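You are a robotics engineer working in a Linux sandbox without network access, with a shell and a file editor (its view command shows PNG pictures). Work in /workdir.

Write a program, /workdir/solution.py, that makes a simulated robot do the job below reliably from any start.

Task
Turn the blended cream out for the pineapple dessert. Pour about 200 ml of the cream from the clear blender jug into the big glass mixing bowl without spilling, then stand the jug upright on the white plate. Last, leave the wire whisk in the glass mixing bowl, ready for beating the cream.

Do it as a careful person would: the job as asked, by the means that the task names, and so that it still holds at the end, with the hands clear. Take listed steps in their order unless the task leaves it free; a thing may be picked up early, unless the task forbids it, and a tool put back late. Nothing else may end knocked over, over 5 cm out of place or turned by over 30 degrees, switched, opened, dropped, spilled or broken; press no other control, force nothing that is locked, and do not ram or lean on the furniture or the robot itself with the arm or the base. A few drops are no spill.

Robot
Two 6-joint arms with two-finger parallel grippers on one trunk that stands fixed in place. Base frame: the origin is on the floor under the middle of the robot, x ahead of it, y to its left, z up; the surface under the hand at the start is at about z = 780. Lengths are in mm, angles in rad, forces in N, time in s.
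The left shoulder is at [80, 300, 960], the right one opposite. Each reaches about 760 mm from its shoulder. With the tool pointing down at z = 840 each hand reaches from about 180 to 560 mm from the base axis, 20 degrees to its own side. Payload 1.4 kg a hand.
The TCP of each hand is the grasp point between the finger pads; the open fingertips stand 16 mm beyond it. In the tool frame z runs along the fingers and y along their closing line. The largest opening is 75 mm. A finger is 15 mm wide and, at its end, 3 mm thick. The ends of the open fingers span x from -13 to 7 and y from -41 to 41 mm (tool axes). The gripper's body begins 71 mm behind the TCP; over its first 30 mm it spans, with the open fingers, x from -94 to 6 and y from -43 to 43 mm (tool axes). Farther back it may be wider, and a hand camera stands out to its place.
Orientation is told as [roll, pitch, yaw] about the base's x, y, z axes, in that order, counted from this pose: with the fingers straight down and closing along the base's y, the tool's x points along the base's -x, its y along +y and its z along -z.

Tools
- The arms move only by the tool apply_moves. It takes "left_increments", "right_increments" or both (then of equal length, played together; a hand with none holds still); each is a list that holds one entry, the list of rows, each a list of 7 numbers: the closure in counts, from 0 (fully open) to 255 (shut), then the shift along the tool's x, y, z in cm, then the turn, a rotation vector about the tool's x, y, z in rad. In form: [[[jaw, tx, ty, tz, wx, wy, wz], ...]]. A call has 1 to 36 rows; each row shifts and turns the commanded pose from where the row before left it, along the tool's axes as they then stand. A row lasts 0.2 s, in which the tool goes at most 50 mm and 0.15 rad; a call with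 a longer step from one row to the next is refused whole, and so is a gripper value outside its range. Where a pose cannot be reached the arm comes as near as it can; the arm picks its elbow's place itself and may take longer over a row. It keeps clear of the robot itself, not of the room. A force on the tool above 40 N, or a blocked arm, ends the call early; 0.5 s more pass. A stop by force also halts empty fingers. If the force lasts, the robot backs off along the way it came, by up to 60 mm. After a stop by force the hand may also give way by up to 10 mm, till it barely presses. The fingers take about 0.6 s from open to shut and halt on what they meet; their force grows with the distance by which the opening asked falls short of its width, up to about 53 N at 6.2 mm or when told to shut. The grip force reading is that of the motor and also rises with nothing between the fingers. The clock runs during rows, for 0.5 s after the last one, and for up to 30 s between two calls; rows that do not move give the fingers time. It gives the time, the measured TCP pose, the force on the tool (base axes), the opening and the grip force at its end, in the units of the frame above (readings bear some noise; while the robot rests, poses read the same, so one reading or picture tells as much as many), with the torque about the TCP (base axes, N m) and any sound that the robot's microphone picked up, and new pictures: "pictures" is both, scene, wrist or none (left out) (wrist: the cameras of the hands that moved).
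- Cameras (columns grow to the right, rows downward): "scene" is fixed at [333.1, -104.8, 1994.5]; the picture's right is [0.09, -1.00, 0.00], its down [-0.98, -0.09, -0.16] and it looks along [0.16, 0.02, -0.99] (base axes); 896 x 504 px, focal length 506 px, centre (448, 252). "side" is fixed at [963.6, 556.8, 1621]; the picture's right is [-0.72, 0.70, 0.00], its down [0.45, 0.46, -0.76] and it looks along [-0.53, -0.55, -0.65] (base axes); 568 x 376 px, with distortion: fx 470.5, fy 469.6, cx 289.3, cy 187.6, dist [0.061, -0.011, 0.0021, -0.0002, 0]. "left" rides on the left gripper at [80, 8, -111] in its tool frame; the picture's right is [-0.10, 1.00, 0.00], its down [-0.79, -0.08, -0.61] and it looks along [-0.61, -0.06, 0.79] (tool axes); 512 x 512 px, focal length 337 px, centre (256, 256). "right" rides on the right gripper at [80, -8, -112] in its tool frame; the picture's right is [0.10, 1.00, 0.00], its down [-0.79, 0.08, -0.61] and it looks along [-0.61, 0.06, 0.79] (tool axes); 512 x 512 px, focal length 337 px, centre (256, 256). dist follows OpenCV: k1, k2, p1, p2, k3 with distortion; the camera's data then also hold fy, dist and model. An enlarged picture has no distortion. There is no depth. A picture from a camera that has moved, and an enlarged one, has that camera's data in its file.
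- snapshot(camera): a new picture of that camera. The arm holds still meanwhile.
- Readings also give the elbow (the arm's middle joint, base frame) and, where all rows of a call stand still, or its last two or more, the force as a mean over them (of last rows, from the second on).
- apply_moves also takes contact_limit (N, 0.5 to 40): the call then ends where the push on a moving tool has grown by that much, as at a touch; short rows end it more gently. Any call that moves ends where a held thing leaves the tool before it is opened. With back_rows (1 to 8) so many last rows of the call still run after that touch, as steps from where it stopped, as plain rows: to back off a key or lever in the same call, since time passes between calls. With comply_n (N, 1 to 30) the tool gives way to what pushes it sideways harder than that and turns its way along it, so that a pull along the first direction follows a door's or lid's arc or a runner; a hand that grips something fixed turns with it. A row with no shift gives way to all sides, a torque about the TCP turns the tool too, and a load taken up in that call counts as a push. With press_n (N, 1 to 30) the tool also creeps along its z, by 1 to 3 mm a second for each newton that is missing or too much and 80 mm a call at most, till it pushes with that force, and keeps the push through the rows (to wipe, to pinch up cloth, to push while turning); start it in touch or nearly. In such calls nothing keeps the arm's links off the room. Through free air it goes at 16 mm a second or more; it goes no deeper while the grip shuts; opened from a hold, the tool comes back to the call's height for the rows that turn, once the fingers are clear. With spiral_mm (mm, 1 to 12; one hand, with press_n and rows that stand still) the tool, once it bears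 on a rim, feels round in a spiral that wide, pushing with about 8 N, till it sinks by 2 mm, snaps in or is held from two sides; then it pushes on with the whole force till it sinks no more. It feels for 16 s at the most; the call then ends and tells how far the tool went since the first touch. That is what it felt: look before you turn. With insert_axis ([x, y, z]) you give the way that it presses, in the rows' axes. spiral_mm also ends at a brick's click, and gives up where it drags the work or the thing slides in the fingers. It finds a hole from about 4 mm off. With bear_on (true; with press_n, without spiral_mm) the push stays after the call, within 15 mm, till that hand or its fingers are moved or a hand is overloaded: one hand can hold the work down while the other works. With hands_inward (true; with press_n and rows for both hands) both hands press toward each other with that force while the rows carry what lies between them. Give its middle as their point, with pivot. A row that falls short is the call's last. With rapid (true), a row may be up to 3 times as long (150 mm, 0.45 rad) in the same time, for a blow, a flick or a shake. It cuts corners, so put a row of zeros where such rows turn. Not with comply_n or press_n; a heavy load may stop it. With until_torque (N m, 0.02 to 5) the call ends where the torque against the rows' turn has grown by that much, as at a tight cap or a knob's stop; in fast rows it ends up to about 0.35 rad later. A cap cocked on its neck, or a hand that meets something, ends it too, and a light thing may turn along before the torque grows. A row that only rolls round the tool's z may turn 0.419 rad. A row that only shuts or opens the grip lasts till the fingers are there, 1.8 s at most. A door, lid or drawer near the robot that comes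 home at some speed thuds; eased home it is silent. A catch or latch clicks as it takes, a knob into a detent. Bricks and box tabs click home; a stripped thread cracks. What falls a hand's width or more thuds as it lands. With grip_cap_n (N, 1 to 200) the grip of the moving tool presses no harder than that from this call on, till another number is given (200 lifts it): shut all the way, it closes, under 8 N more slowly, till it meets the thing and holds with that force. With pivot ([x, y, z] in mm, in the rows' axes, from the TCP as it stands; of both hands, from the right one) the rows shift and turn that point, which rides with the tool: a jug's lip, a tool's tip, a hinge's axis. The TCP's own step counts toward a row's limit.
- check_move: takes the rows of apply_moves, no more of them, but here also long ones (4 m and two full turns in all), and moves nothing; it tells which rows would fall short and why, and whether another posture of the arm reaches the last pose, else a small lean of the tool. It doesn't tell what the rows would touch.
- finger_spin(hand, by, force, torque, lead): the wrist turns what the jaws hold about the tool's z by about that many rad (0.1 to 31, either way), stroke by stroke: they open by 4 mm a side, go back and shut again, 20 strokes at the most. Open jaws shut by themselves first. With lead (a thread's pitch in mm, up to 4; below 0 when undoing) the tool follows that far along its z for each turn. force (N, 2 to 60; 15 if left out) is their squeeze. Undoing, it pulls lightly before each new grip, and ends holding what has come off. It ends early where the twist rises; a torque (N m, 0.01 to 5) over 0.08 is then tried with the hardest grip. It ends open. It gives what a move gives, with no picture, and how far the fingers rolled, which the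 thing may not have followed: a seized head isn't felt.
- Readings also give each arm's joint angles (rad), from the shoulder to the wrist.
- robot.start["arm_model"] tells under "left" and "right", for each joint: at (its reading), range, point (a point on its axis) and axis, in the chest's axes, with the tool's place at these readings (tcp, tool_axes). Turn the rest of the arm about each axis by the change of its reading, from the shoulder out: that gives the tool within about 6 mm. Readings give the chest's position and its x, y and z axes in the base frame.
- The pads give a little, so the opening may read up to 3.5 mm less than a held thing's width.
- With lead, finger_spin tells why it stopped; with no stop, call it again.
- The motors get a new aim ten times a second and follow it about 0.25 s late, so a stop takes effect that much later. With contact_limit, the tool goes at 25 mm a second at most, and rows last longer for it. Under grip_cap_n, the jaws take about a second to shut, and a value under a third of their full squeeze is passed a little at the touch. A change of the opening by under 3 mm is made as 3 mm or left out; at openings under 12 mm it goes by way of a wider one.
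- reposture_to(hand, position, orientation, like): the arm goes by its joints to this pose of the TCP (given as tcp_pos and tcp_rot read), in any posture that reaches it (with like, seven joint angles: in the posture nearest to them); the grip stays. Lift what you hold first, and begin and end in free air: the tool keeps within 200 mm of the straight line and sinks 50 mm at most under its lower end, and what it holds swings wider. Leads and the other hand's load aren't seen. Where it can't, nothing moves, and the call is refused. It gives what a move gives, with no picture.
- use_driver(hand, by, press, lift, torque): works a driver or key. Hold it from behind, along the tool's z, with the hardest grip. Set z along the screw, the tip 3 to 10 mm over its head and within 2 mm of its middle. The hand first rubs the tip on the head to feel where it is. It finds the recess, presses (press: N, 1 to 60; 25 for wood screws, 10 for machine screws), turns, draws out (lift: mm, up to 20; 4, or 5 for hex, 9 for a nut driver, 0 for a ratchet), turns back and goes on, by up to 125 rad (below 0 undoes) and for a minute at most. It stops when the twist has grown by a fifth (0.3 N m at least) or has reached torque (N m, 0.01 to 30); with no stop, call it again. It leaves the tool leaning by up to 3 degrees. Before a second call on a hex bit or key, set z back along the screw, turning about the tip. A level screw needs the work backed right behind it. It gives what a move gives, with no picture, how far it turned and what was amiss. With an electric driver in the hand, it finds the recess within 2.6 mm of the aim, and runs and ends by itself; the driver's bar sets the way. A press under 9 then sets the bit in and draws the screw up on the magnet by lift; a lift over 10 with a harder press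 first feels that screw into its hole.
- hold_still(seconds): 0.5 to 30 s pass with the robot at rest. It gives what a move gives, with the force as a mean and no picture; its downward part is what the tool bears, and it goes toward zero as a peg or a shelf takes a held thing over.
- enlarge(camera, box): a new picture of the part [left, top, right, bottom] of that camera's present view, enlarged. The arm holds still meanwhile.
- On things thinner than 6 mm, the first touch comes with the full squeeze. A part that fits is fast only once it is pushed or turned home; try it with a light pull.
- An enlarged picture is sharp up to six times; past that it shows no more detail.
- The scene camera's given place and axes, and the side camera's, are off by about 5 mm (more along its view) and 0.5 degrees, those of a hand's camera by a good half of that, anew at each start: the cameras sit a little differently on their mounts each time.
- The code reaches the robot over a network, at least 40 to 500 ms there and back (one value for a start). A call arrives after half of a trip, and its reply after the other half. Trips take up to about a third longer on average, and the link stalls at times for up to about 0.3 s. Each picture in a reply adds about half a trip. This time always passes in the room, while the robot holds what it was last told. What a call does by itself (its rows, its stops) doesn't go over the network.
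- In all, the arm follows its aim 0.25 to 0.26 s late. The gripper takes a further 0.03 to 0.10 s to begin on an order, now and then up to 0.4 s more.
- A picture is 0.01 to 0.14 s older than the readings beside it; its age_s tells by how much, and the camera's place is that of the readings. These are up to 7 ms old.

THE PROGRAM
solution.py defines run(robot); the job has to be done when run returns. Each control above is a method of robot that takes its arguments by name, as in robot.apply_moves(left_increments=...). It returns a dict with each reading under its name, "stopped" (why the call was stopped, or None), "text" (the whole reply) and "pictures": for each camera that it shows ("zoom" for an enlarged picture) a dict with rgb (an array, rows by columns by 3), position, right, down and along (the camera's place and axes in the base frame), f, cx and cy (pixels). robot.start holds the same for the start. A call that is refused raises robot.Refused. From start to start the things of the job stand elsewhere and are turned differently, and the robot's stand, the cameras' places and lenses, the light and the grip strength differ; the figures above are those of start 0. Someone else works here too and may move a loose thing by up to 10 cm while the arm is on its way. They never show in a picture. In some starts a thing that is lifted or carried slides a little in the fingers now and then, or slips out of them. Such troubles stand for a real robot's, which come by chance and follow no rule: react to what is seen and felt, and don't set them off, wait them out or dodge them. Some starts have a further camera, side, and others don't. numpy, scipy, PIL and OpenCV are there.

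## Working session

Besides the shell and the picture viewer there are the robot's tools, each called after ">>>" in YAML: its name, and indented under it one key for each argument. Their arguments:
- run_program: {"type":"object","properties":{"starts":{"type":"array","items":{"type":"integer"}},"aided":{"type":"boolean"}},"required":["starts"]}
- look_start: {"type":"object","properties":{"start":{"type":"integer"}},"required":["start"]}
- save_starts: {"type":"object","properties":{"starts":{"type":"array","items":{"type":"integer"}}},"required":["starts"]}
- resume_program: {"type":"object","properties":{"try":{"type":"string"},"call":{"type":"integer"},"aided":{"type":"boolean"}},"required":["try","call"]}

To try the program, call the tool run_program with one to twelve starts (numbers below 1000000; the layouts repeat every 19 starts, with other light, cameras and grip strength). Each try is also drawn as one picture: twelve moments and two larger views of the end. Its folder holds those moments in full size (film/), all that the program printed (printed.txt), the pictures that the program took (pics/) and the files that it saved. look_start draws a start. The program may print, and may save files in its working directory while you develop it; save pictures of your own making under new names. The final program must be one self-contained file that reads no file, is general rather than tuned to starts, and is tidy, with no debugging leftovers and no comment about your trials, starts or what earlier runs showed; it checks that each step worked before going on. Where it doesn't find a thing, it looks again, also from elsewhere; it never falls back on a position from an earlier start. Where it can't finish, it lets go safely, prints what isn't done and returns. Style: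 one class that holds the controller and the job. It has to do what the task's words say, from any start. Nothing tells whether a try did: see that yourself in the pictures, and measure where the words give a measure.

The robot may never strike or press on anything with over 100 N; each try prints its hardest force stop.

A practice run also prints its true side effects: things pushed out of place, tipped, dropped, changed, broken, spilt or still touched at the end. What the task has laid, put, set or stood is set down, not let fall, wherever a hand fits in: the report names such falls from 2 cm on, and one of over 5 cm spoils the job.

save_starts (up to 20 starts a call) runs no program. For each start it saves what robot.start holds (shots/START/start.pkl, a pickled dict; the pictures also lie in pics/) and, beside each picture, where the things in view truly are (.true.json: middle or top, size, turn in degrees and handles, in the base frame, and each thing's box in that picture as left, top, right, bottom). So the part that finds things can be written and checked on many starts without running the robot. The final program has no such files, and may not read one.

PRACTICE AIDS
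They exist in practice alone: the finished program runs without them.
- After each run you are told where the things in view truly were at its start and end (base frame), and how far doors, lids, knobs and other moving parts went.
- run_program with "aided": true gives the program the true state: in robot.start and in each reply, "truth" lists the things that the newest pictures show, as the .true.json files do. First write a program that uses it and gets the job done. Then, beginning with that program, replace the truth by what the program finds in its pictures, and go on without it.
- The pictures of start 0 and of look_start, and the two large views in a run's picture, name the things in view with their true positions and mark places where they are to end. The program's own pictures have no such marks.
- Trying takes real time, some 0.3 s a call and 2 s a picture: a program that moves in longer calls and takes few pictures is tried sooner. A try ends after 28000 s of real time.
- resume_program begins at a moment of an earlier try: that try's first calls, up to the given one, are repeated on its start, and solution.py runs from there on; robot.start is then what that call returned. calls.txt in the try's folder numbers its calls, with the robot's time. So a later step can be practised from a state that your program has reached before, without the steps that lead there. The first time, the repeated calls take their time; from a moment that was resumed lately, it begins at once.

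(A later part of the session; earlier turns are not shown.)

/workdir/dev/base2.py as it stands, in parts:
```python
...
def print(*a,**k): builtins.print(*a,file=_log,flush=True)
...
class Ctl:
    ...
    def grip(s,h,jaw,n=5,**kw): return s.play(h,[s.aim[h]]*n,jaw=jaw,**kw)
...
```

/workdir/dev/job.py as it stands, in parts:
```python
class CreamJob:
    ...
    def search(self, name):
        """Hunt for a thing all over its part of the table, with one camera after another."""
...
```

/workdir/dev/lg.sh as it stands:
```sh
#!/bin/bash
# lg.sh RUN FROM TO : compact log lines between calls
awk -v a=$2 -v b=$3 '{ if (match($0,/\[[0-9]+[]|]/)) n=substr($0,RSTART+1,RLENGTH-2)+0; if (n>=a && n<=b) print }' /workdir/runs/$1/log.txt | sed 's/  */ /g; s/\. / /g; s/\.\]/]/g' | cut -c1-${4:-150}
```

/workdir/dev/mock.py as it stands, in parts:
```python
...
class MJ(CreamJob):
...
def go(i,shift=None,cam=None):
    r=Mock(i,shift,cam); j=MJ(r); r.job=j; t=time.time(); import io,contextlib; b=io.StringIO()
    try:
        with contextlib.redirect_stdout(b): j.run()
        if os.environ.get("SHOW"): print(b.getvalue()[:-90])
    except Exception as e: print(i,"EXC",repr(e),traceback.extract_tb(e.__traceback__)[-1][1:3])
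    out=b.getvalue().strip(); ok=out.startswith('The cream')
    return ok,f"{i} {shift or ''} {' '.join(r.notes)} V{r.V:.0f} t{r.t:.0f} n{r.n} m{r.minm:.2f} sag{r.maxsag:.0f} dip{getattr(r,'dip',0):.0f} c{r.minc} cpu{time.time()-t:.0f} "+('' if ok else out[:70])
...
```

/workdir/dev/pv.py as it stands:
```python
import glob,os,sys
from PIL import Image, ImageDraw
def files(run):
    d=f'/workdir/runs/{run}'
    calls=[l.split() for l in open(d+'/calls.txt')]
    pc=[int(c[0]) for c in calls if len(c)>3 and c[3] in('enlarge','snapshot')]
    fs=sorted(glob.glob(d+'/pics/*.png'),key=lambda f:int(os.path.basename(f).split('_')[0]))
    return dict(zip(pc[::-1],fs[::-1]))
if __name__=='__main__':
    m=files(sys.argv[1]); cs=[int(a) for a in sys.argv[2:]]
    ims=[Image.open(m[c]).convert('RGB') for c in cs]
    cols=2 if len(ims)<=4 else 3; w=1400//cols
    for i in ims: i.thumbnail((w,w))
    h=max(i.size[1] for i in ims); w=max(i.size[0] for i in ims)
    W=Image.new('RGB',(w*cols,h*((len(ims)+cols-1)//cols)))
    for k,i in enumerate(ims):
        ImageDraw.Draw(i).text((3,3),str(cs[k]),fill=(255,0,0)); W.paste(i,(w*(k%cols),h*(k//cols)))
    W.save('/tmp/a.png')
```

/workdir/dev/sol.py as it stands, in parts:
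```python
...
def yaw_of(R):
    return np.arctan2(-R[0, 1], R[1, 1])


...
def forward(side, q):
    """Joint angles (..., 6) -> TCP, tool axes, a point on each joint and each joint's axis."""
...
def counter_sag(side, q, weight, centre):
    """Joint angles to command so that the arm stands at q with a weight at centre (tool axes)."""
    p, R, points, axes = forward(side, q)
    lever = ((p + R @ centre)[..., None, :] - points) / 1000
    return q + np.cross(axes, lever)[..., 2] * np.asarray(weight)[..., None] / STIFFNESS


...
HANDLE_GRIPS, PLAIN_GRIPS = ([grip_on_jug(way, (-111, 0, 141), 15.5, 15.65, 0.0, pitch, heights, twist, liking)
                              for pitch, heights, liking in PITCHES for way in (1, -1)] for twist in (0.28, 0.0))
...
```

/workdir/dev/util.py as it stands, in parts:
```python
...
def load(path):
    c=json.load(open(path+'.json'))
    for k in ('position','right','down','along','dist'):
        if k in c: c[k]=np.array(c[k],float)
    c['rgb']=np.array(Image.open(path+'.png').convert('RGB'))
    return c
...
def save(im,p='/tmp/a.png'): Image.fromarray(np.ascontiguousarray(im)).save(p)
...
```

View /workdir/runs/078_start4030/film.png

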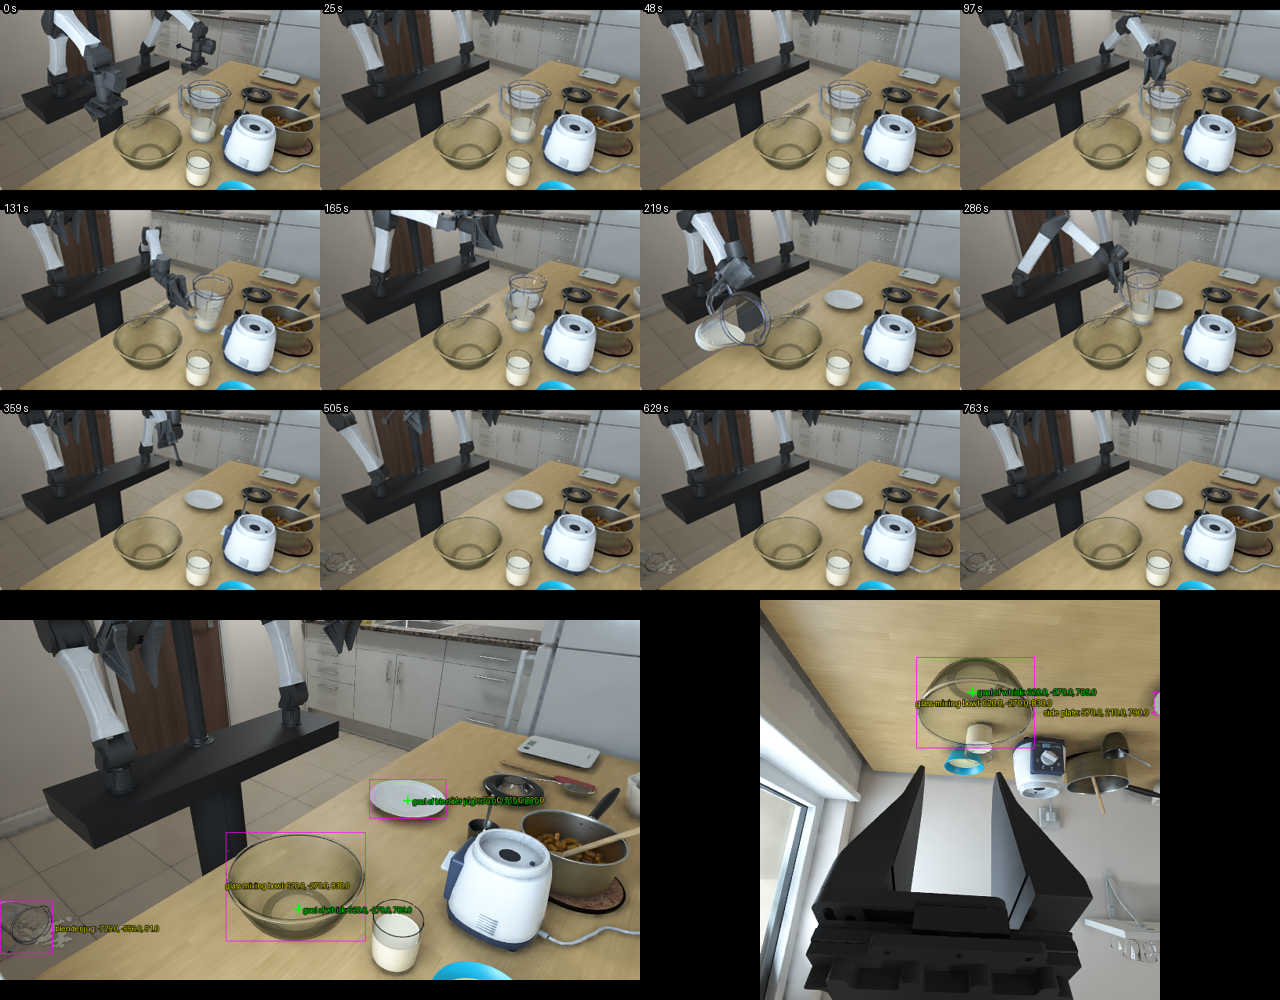

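```bash
cd /workdir/dev; ./lg.sh 078_start4030 121 141 135 | head -34; grep -h "held thing left" ../runs/0[3-7]*/log.txt -A1 | grep -v "^--" | sed 's/  */ /g; s/: the held.*//; s/err.*//; s/stopped: stopped in//' | paste - - | cut -c1-100
```

```text
 [121] fit whisk side (462 -79 799 y-88.0 t-4.1 s0.4) 0.594 d [ 0 0 -0] [0.4 0 0 ]
 [121|306s] take_jug left HANDLE_GRIPS1
 [121|306s] reach_for left HANDLE_GRIPS1
 [123] fit jug side (576 15 781 y25.6 t0.2 s0.7) 0.429 d [-1 0 1] [0.7 0.2 0.1]
 [124] left at [448 33 991] err [2 0 7] [-0.2 -0.2 0.6] lag 7 gap 39.4 F [-0.6, 0.0, 2.6]
 [125] fit near jug left (574 -1 812 y25.7 t-0.9 s-5.3) 0.365 d [-10 -13 32] [-5.3 -0.9 0.2]
 [125] fit near jug left (574 -1 812 y25.6 t-0.8 s-5.3) 0.375 d [-0 0 -0] [-0 0.1 -0.1]
 [126] left at [445 8 989] err [0 1 7] [ 0.1 -0.6 -0.1] lag 7 gap 39.4 F [-0.2, 0.9, 3.5]
 [127] fit near jug left (571 -3 812 y26.4 t-0.5 s-5.4) 0.319 d [-3 -1 -0] [-0 0.3 0.8]
 [128] left at [448 -13 961] err [-3 1 -5] [ 0.1 0.5 -0.2] lag 3 gap 39.4 F [-3.6, 2.7, 2.2]
 [129] left at [460 -32 952] err [-0 1 -2] [0 0.3 0.2] lag 3 gap 39.4 F [-3.3, 3.1, 2.0]
 [130] left at [467 -49 956] err [-1 -0 4] [-0.5 -0.7 -0.5] lag 6 gap 39.4 F [-5.0, 3.1, 0.3]
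 reach_for -> True
 [131] left at [468 -50 956] err [-0 -1 4] [-0.1 -1.7 -0.3] lag 5 gap 15.5 F [-2.8, 1.7, 1.4]
 [132] left at [468 -50 956] err [-0 -1 4] [-0.4 -1.2 -0.3] lag 5 gap 30.5 F [-2.1, 0.9, 0.7]
 [133] left at [464 -53 957] err [-3 -4 5] [-0.6 -1.5 -0.2] lag 8 gap 30.2 F [-5.6, 1.5, 1.3]
 [134] left at [468 -50 958] err [ 2 -1 6] [-0.8 -2.4 0.3] lag 7 gap 15.7 F [-4.4, 2.3, 0.5]
 [135] left at [465 -52 959] err [-1 -2 7] [-0.7 -2.3 -0.7] lag 8 gap 29.5 F [-4.5, 1.7, 1.8]
 [136] left at [465 -59 958] err [-2 -2 8] [-0.9 -2.4 -1.4] lag 10 gap 29.5 F [-5.8, 3.7, 2.0]
 [137] left at [469 -58 958] err [ 1 -1 8] [-0.9 -2.4 -0.2] lag 9 gap 15.5 F [-3.3, 1.4, 3.3]
 [138] fit jug scene (577 8 781 y29.4 t0.8 s1.0) 0.455 d [-4 -6 1] [1 0.8 3.9]
 [138|353s] set_down [650 25 810 y90.0 t0.0]
 [138|353s] carry [650 25 780 y90.0 t0.0]
 !! call 139 stopped: stopped in row 12 (left hand): the held thing left the tool; the commanded pose is now the measured one
 ~~ call 139 heard: thud, thud
 [139] left at [ 474 -57 1146] err [ 0 -0 0] [ 0 0 -0] lag 0 gap 0.0 F [0.5, 0.6, -0.2]
 [139|359s] let_go left HANDLE_GRIPS1
 ~~ call 140 heard: thud, thud, thud
 !! RAISED the jug has slipped out of the fingers
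 !! call 40  row 8 (left hand)	 [40] left at [ 668. 127. 1148.] 
 !! call 42  row 14 (right hand)	 ~~ call 42 heard: thud
 !! call 229  row 11 (left hand)	 [229] left at [584. 83. 862.] 
 !! call 166  row 8 (right hand)	 [166] right at [436. -75. 848.] 
 !! call 5  row 1 (left hand)	[5] left at [ 547. 3. 1036.] 
 !! call 222  row 11 (right hand)	 [222] right at [448. -23. 862.] 
 !! call 250  row 10 (right hand)	 [250] right at [458. -22. 862.] 
 !! call 191  row 10 (right hand)	 [191] right at [439. -78. 864.] 
 !! call 52  row 9 (right hand)	 [52] right at [ 651. 21. 1104.] 
 !! call 287  row 7 (right hand)	 [287] right at [ 430. -155. 832.] 
 !! call 174  row 11 (right hand)	 [174] right at [457. 12. 858.] 
 !! call 206  row 9 (right hand)	 [206] right at [ 430. -144. 852.] 
 !! call 52  row 9 (left hand)	 [52] left at [ 623. 30. 1112.] 
 !! call 153  row 10 (right hand)	 [153] right at [389. -22. 860.] 
 !! call 183  row 9 (right hand)	 [183] right at [391. -28. 853.] 
 !! call 52  row 10 (left hand)	 [52] left at [ 625. 26. 1122.] 
 !! call 80  row 11 (left hand)	 [80] left at [ 579. 14. 1113.] 
 !! call 135  row 11 (right hand)	 [135] right at [405. 17. 861.] 
 !! call 179  row 10 (right hand)	 [179] right at [449. 127. 852.] 
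 !! call 147  row 11 (right hand)	 [147] right at [385. -22. 859.] 
 !! call 139  row 12 (left hand)	 ~~ call 139 heard: thud, thud
```

```bash
cd /workdir/dev; f(){ echo "== $1"; ./lg.sh $1 $2 $3 125 | grep "carry\|fit jug\| gap 1[0-9]" | grep -v "near"; }; f 077_start4015 53 60; f 078_start4024 62 70; f 078_start4030 85 95; f 078_start4049 80 119 | cut -c1-110 | grep -v " at " | tail -22
```

```text
== 077_start4015
 [53] right at [568 66 943] err [ 8 -2 5] [-0.5 -2.7 -1.1] lag 9 gap 15.4 F [0.2, 0.3, 0.0]
 [54] fit jug scene (599 -50 781 y-69.5 t0.9 s-2.0) 0.440 d [-2 0 1] [-1.9 0.9 -2.1]
 [54|102s] carry [444 -138 899 y-70.0 t57.3]
 [55] right at [ 473 -181 1104] err [ 0 -0 11] [-1.5 -2.7 -0.2] lag 55 gap 16.1 F [-0.2, 1.0, -4.9]
 [56] fit jug scene (412 -137 914 y-61.8 t60.2 s-3.1) 0.120 d [-19 -30 -2] [-8.6 2.6 1.6]
 [57] fit jug side (427 -135 903 y-70.6 t57.0 s-1.9) 0.050 d [ -7 -15 -5] [-0.6 -0.2 -1.9]
 [60] fit jug scene (409 -132 919 y-5.3 t54.7 s18.0) 0.478 d [-1 -1 -1] [-0.3 0.5 2.1]
 [60|110s] carry [575 -125 897 y-110.0 t0.0]
== 078_start4024
 [62] right at [630 -69 947] err [ 4 1 17] [ 2.3 -2.6 0.6] lag 20 gap 15.6 F [-3.5, -2.5, 3.4]
 [63] fit jug scene (559 28 784 y116.6 t0.5 s4.3) 0.291 d [ 2 -11 4] [4.3 0.7 4.7]
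 [63|128s] carry [431 -557 899 y60.0 t57.3]
 [65] right at [ 476 -512 1112] err [-3 -1 15] [ 1.4 -4.1 -0.3] lag 59 gap 16.7 F [0.5, 0.4, -5.1]
 [66] fit jug scene (408 -553 921 y58.1 t59.4 s2.1) 0.078 d [-23 22 5] [2.8 2 0.8]
 [67] fit jug side (409 -539 887 y56.0 t53.4 s-1.3) 0.069 d [12 28 -2] [ 2.6 -3.8 -3.4]
 [70] fit jug scene (393 -547 916 y-36.6 t44.7 s-35.8) 0.365 d [-8 3 -3] [ 0 0.3 -0.8]
 [70|139s] carry [575 0 897 y120.0 t0.0]
== 078_start4030
 [87] right at [679 -87 921] err [4 2 5] [ 1.8 -1.4 0.6] lag 10 gap 14.7 F [-3.8, -3.1, 1.3]
 [88] fit jug scene (673 29 780 y82.5 t0.9 s0.3) 0.422 d [-1 0 0] [ 0.3 0.9 -0.3]
 [88|193s] carry [474 -475 899 y55.0 t57.3]
 [90] right at [ 523 -436 1083] err [-4 0 12] [ 0.6 -2.3 -0.7] lag 43 gap 15.2 F [-0.2, 1.4, -5.2]
 [91] fit jug scene (453 -488 893 y54.7 t54.4 s1.2) 0.122 d [ -7 10 -22] [ 0.9 -2.9 0.9]
 [92] fit jug side (463 -461 891 y50.8 t57.5 s-1.5) 0.062 d [10 17 0] [ 2.8 0.3 -3.5]
 [95] fit jug scene (452 -461 904 y6.6 t52.7 s-11.1) 0.420 d [-0 1 -1] [0.1 0.2 0.1]
 [95|204s] carry [575 0 897 y70.0 t0.0]
== 078_start4049
 [82] fit jug scene (646 38 780 y87.8 t1.6 s0.0) 0.448 d [-8 -4 0] [ 0 1.6 -1.5]
 [82|166s] carry [456 -471 899 y50.0 t57.3]
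 [85] fit jug scene (467 -484 910 y45.3 t55.6 s6.1) 0.383 d [-10 -17 3] [ 7.3 -2 2.5]
 [88] fit jug scene (454 -475 928 y48.8 t66.3 s1.9) 0.359 d [-2 -1 2] [ 1.1 -1 -0.5]
 [90] fit jug scene (451 -476 929 y50.1 t68.6 s3.4) 0.340 d [-0 1 -1] [ 0.4 -0.2 1.2]
 [93] fit jug scene (445 -480 930 y48.5 t71.6 s0.8) 0.341 d [ 1 3 -9] [ 1 0.7 -1.6]
 [95] fit jug scene (434 -468 932 y45.2 t73.1 s-2.5) 0.343 d [ 4 19 -8] [ 3.3 0.2 -5.5]
 [97] fit jug scene (435 -470 935 y45.5 t75.3 s-2.5) 0.353 d [ 5 18 -10] [ 3.3 0.4 -5 ]
 [99] fit jug scene (435 -468 937 y46.0 t75.8 s-1.1) 0.362 d [ 6 19 -9] [ 3.2 0 -3.4]
 [101] fit jug scene (437 -466 939 y46.7 t76.0 s0.6) 0.368 d [ 5 18 -6] [ 3 -0.5 -1.5]
 [103] fit jug scene (437 -466 942 y46.2 t76.9 s-1.6) 0.369 d [ 3 19 -5] [ 3.1 0 -3.7]
 [107] fit jug scene (450 -455 901 y48.3 t60.5 s0.7) 0.344 d [14 14 5] [ 0.6 0.5 -2.1]
 [112] fit jug scene (442 -482 932 y46.3 t71.3 s-6.3) 0.377 d [ -4 3 -11] [ 1.5 -0.5 -7.1]
 [114] fit jug scene (455 -475 931 y46.9 t73.8 s-10.4) 0.405 d [ 3 -1 0] [ -0 0.9 -10.9]
 [116] fit jug scene (456 -473 929 y46.8 t72.9 s-10.3) 0.407 d [ 3 -2 3] [ -0.1 1.2 -10.8]
 [118] fit jug scene (457 -472 935 y49.7 t73.5 s-2.3) 0.434 d [ 1 -2 5] [-0.3 0.3 -2.3]
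 [118|240s] carry [625 25 897 y100.0 t0.0]
```

```bash
cd /workdir/dev; cat > w8.py <<'E'
exec(open('mock.py').read().split("if __name__")[0])
import re
_p=MJ.play
def play(s,arm,path,load=None,jaw=None):
    if sys._getframe(1).f_code.co_name=='move_jug' and sys._getframe(3).f_code.co_name=='carry' and len(path)>20:
        path=np.array(path); p,R=forward(arm.side,path)[:2]; J=R@s.hold.grip.axes.T
        c=forward(arm.side,counter_sag(arm.side,path,load,arm.centre))[0]
        acc=np.linalg.norm(np.diff(p,2,axis=0),axis=1).max(); yaw=np.unwrap(yaw_of(J)); 
        s.robot.notes.append('{dip%.0f acc%.0f ya%.2f sag%.0f}'%(np.degrees(np.arcsin(J[:,2,1])).__abs__().max(),acc,np.abs(np.diff(yaw,2)).max(),np.linalg.norm(c-p,axis=1).max()))
    return _p(s,arm,path,load,jaw)
MJ.play=play
for g in HANDLE_GRIPS+PLAIN_GRIPS: g.slide=float(sys.argv[1])
for i in (2,6,15,4,11,13): print(i,' '.join(re.findall(r'\{.*?\}',go(i)[1])),flush=True)
E
(python w8.py 54 > /tmp/m1 2>&1 &  python w8.py 0 > /tmp/m2 2>&1; wait); cat /tmp/m1 /tmp/m2
for r in 04 05 060 061 062 063 064 065 066 069 071 072 077 078; do n=$(ls ../runs/$r*/log.txt 2>/dev/null | wc -l); k=$(grep -l "jug has slid\|does not show over\|jug has shifted" ../runs/$r*/log.txt 2>/dev/null | sed 's/.*start//; s/.log.txt//' | tr '\n' ' '); echo "$r $n: $k"; done
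```

```text
2 {dip0 acc12 ya0.00 sag115} {dip0 acc15 ya2.45 sag103} {dip0 acc10 ya0.00 sag67}
6 {dip0 acc9 ya6.28 sag100} {dip0 acc7 ya6.28 sag61}
15 {dip0 acc14 ya2.83 sag101} {dip0 acc12 ya0.00 sag70} {dip0 acc7 ya0.02 sag64}
4 {dip0 acc13 ya0.78 sag85} {dip0 acc10 ya0.00 sag61}
11 {dip0 acc8 ya5.86 sag101} {dip0 acc9 ya3.12 sag101} {dip0 acc8 ya6.28 sag68}
13 {dip0 acc13 ya2.51 sag108} {dip0 acc10 ya0.00 sag58}
2 {dip0 acc7 ya0.00 sag115} {dip0 acc15 ya2.45 sag103} {dip0 acc10 ya0.00 sag67}
6 {dip0 acc6 ya6.28 sag99} {dip0 acc7 ya6.28 sag61}
15 {dip0 acc14 ya2.83 sag100} {dip0 acc12 ya0.00 sag70} {dip0 acc6 ya4.41 sag63}
4 {dip0 acc13 ya0.78 sag84} {dip0 acc10 ya0.00 sag61}
11 {dip0 acc8 ya5.86 sag101} {dip0 acc6 ya3.12 sag99} {dip0 acc6 ya6.28 sag66}
13 {dip0 acc13 ya2.51 sag107} {dip0 acc10 ya0.00 sag58}
04 12: 58 
05 10: 
060 0: 
061 6: 58 
062 1: 
063 1: 
064 7: 
065 7: 
066 1: 
069 7: 8 
071 2: 
072 8: 4001 
077 12: 4011 4015 
078 12: 4024 4030 4049 
```

```bash
cd /workdir/dev; cat > w9.py <<'E'
exec(open('u2.py').read())
import re
for run,calls in (('077_start4011',(57,65)),('077_start4015',(54,60)),('078_start4024',(63,70)),('078_start4030',(88,95)),('078_start4049',(82,85,107,118))):
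    F=pickle.load(open(f'/workdir/runs/{run}/fits.pkl','rb')); L=open(f'/workdir/runs/{run}/log.txt').read()
    T=[(int(m[1]),np.array([float(x) for x in m[2].split()])) for m in re.finditer(r'\[(\d+)\] \w+ at \[([^\]]*)\]',L)]
    out=[]
    for n in calls:
        f=[f for f in F if f[0]==n][-1]; p=[t for k,t in T if k<n][-1]; out.append((f[6].T@(p-f[5])).round())
    print(run,*out)
E
python w9.py; python pv.py 077_start4015 54 60 | head -1; cp /tmp/a.png /tmp/b.png; python pv.py 078_start4030 88 95 | head -1; python -c "
from PIL import Image
a,b=Image.open('/tmp/b.png'),Image.open('/tmp/a.png'); W=Image.new('RGB',(1400,a.size[1]+b.size[1])); W.paste(a,(0,0)); W.paste(b,(0,a.size[1])); W.save('/tmp/a.png')"
```

```text
077_start4011 [-122.   -3.  162.] [-107.    8.  177.]
077_start4015 [-122.    6.  160.] [-115.   16.  165.]
078_start4024 [-120.   -8.  163.] [-111.  -52.  177.]
078_start4030 [-117.  -21.  139.] [-97. -18. 167.]
078_start4049 [-107.  -20.  138.] [-98.  33. 154.] [-103.   16.  156.] [-102.  -20.  155.]
```

View /tmp/a.png

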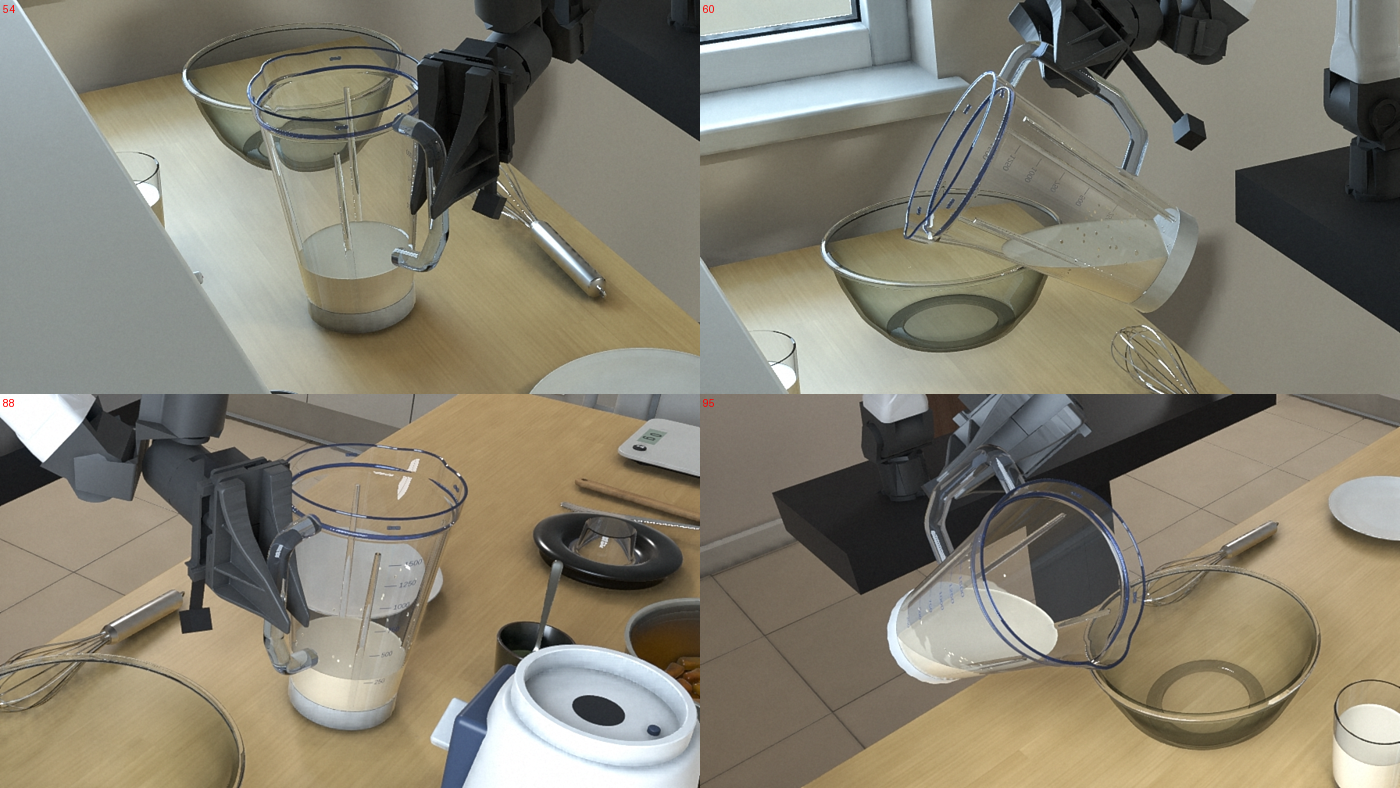

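```bash
cd /workdir/dev; cat > w10.py <<'E'
exec(open('u2.py').read())
import re
for d in sorted(glob.glob('/workdir/runs/0[3-7]*')):
    run=d.split('/')[-1]
    if int(run[:3])<36: continue
    try: F=pickle.load(open(d+'/fits.pkl','rb')); L=open(d+'/log.txt').read().split('\n')
    except Exception: continue
    held=False; p=None; base=None; out=[]; takes=0; zs=[]
    def flush():
        if len(zs)>1 and grip!='R' and max(zs[1:])-zs[0]>30: out.append(f'{grip}@{t0}:'+','.join('%.0f'%(z-zs[0]) for z in zs[1:4])+'..%.0f'%(zs[-1]-zs[0]))
    for l in L:
        m=re.search(r'\[(\d+)\] \w+ at \[([^\]]*)\]',l)
        if m: p=np.array([float(x) for x in m[2].split()])
        if '] take_jug' in l: flush(); zs=[]; held='reach'; takes+=1; grip=l.split()[-1][0]; t0=re.search(r'\[(\d+)',l)[1]
        elif 'reach_for -> True' in l and held=='reach': held=True
        elif '] let_go' in l: flush(); zs=[]; held=False
        elif held is True and re.search(r'\] fit jug',l):
            n=int(re.search(r'\[(\d+)\]',l)[1]); f=[f for f in F if f[0]==n][-1]
            if f[7]>.24: zs.append((f[6].T@(p-f[5]))[2])
    print(run[:3],run[9:],takes,*out)
E
python w10.py > /tmp/o; awk '{t[$1]+=$3; n[$1]++} END{for(k in t) printf "%s:%d/%d ",k,n[k],t[k]; print ""}' /tmp/o | tr ' ' '\n' | sort | tr '\n' ' '; echo; awk 'NF>3' /tmp/o
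```

```text
 036:10/4 037:8/18 038:1/1 039:6/19 040:1/0 044:6/16 045:1/0 046:1/0 047:1/0 048:1/0 049:1/0 050:1/0 051:1/0 052:1/0 053:1/0 054:1/0 055:1/0 056:1/0 057:1/0 058:1/0 059:1/0 061:6/17 062:1/1 063:1/1 064:7/15 065:7/14 066:1/0 068:1/0 069:7/10 071:2/4 072:8/17 073:2/7 074:1/0 075:1/0 076:1/0 077:12/22 078:12/32 
037 1005 3 H@53:34,32,24..26
044 58 2 S@40:17,12,12..39
062 2017 1 H@44:31,30,30..27
072 4001 3 H@169:45,46,48..54
078 4024 4 H@267:49,46,44..44
078 4049 4 H@142:21,35,41..19
```

```bash
cd /workdir/dev; ./lg.sh 078_start4049 232 243 130 | grep -v "RAISED\|place_jug\|fetch_jug\|set_down\|plate" | head -20; ./lg.sh 078_start4024 279 286 120 | head -12; ./lg.sh 078_start4068 46 50 170 | tail -6
```

```text
 [232] left at [636 -97 932] err [ -3 1 -12] [ 2.3 1.1 -0.2] lag 6 gap 29.8 F [-6.4, 4.5, 1.0]
 [233] left at [638 -93 932] err [ -1 4 -11] [2.6 1 0.3] lag 5 gap 15.7 F [-6.8, 4.7, 0.5]
 [234] fit jug scene (627 4 782 y97.1 t2.2 s1.9) 0.382 d [-12 -4 2] [1.8 2.2 2.5]
 [234|545s] carry [572 203 817 y120.0 t0.0]
 !! call 235 stopped: stopped in row 16 (left hand): the arm was blocked; the commanded pose is now the measured one
 [235] left at [634 -94 946] err [ 0 -0 0] [ 0 0 -0] lag 63 gap 15.7 F [0.8, -1.6, -2.4]
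 [236|551s] carry [572 201 817 y120.0 t0.0]
 !! call 237 stopped: stopped in row 13 (left hand): the arm was blocked; the commanded pose is now the measured one
 [237] left at [617 -91 944] err [-0 -0 0] [-0 -0 0] lag 61 gap 15.7 F [0.9, -0.4, -3.6]
 [238|555s] carry [572 202 817 y120.0 t0.0]
 !! call 239 stopped: stopped in row 13 (left hand): the arm was blocked; the commanded pose is now the measured one
 [239] left at [596 -89 948] err [-0 0 0] [-0 -0 0] lag 59 gap 15.5 F [0.9, -1.2, -3.3]
 [240|560s] carry [571 203 817 y120.0 t0.0]
 [241] left at [623 118 967] err [-1 -4 -2] [ 0.9 0.4 -1 ] lag 49 gap 15.4 F [-1.3, 0.8, -2.8]
 [242] fit jug scene (585 203 816 y116.8 t3.0 s-2.0) 0.450 d [ -6 -12 -1] [-2 3 -3.3]
 [243] left at [618 119 952] err [ -1 1 -13] [ 1 1.3 -0.9] lag 57 gap 15.4 F [-0.7, 1.0, -5.0]
 [279] left at [650 48 904] err [ 1 -3 -14] [0.9 1.3 0.2] lag 15 gap 30.0 F [4.4, -3.9, -2.0]
 [280] left at [650 53 904] err [ 1 2 -13] [2.2 1.2 0.4] lag 13 gap 15.2 F [3.1, -3.3, 0.6]
 [281] fit jug scene (597 162 782 y108.6 t0.8 s0.0) 0.408 d [-3 -2 2] [0 0.8 1.1]
 fetch_jug -> [453 351 817 y105.0 t0.0]
 [281|646s] set_down [453 351 817 y105.0 t0.0] plate
 [281|646s] carry [453 351 817 y105.0 t0.0]
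 [282] left at [650 51 954] err [-1 -2 10] [ 0.6 -0.7 -0.4] lag 43 gap 16.5 F [-0.1, 0.5, -2.8]
 [283] fit jug scene (614 163 783 y108.0 t0.8 s0.6) 0.392 d [ -4 -16 -37] [ 0.6 0.8 -0.7]
 [284] left at [484 234 982] err [ 1 -2 5] [ 0.2 -0.6 -0.1] lag 43 gap 16.5 F [-0.7, -0.5, -1.5]
 [285] fit jug scene (452 351 814 y105.0 t0.6 s0.3) 0.438 d [ 0 1 -3] [0.3 0.6 0 ]
 [286] fit plate side (453 350 784 y-0.7 t0.0 s0.1) 0.292 d [ 0 -1 4] [ 0.1 0 -0.2]
 [286|659s] scan plate side [452.96, 350.67, 780.0] 120 120
 [46] fit near jug left (694 -42 809 y10.1 t-5.0 s-3.1) 0.326 d [-6 -0 2] [ 0.2 -2.2 1.6]
 !! call 49 stopped: stopped in row 4 (left hand): the arm was blocked (hand on something outside); the commanded pose is now the measured one
 [49] left at [ 573 -72 1036] err [0 0 0] [-0 -0 -0] lag 0 gap 39.9 F [0.6, -0.6, 0.9]
 ~~ call 55 left hand out of reach, approached as far as the arm can: row 25 (row 25: joint 4 at its end (1 is at the shoulder); short by 9.0 mm and 0.035 rad)
 reach_for -> False
```

```bash
cd /workdir/dev; ls; cat fin.sh mk.sh mk2.sh; grep -n "spare" sol.py job.py
```

```text
base.py
base2.py
base3.py
cal.py
cams.pkl
cams.py
dbg.py
dv.sh
e1.py
e10.py
e11.py
e12.py
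e13.py
e14.py
e15.py
e16.py
e17.py
e18.py
e19.py
e2.py
e20.py
e21.py
e22.py
e23.py
e24.py
e25.py
e26.py
e27.py
e28.py
e29.py
e3.py
e30.py
e31.py
e32.py
e4.py
e5.py
e6.py
e7.py
e8.py
e9.py
ed.py
expo.py
f1.py
f2.py
f3.py
f4.py
f4h.py
f5.py
f6.py
f7.py
f8.py
f9.py
fin.sh
geo.py
gp.py
job.py
job_029.py
job_030.py
job_033.py
job_034.py
job_036.py
job_037.py
job_040.py
job_044.py
job_065.py
job_072.py
job_077.py
kin.py
last.sh
lg.sh
lp.py
mk.sh
mk2.sh
mock.py
mock_old.py
mp.py
mr.py
near.pkl
ov.py
plan1.py
plan2.py
plan3.py
plan4.py
plan5.py
pours.py
pv.py
see.py
sights.pkl
sm.py
sol.py
sol_029.py
sol_030.py
sol_033.py
sol_034.py
sol_036.py
sol_037.py
sol_040.py
sol_044.py
sol_065.py
sol_072.py
sol_077.py
stub.py
t1.py
t10.py
t11.py
t12.py
t13.py
t14.py
t15.py
t16.py
t17.py
t18.py
t19.py
t2.py
t20.py
t21.py
t22.py
t23.py
t24.py
t25.py
t26.py
t27.py
t28.py
t29.py
t3.py
t30.py
t31.py
t32.py
t33.py
t34.py
t35.py
t36.py
t4.py
t5.py
t6.py
t7.py
t8.py
t9.py
u2.py
util.py
v.py
v1
w1.py
w10.py
w2.py
w3.py
w4.py
w5.py
w6.py
w7.py
w8.py
w9.py
wb.py
whiskfits.pkl
#!/bin/bash
cd /workdir/dev; (cat sol.py job.py; printf '\n\ndef run(robot):\n    CreamJob(robot).run()\n') > ../solution.py; python -c "import ast;ast.parse(open('/workdir/solution.py').read())"; awk 'length>120{print FILENAME": "FNR}' ../solution.py
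#!/bin/bash
cd /workdir/dev; cat sol.py job.py dbg.py "$@" > ../solution.py; python -c "import ast;ast.parse(open('/workdir/solution.py').read())"
#!/bin/bash
(python mock.py 0 1 2 3 4 5 6 7 8 9 > /tmp/m1 2>&1 &  python mock.py 10 11 12 13 14 15 16 17 18 > /tmp/m2 2>&1; wait); cat /tmp/m1 /tmp/m2 | sed 's/ whisk.* V/ V/; s/ t[0-9]* n[0-9]*//; s/ c(.*cpu[0-9]*//; s/\(P-*[0-9]*\) \1/\1/' | cut -c1-200
job.py:371:    def route(self, arm, grip, start, goal, spare=0.0):
job.py:372:        """Poses (x, y, z, yaw, tilt) that take the jug from start to goal clear of everything, with height to spare."""
job.py:381:        cruise = CRUISE + max(droop, spare) - 120 * self.slack
job.py:574:        for spare in hold.nominal.slide * np.linspace(1, 0, 4):
job.py:575:            way = self.route(hold.arm, hold.grip, hold.pose, goal, spare)
```

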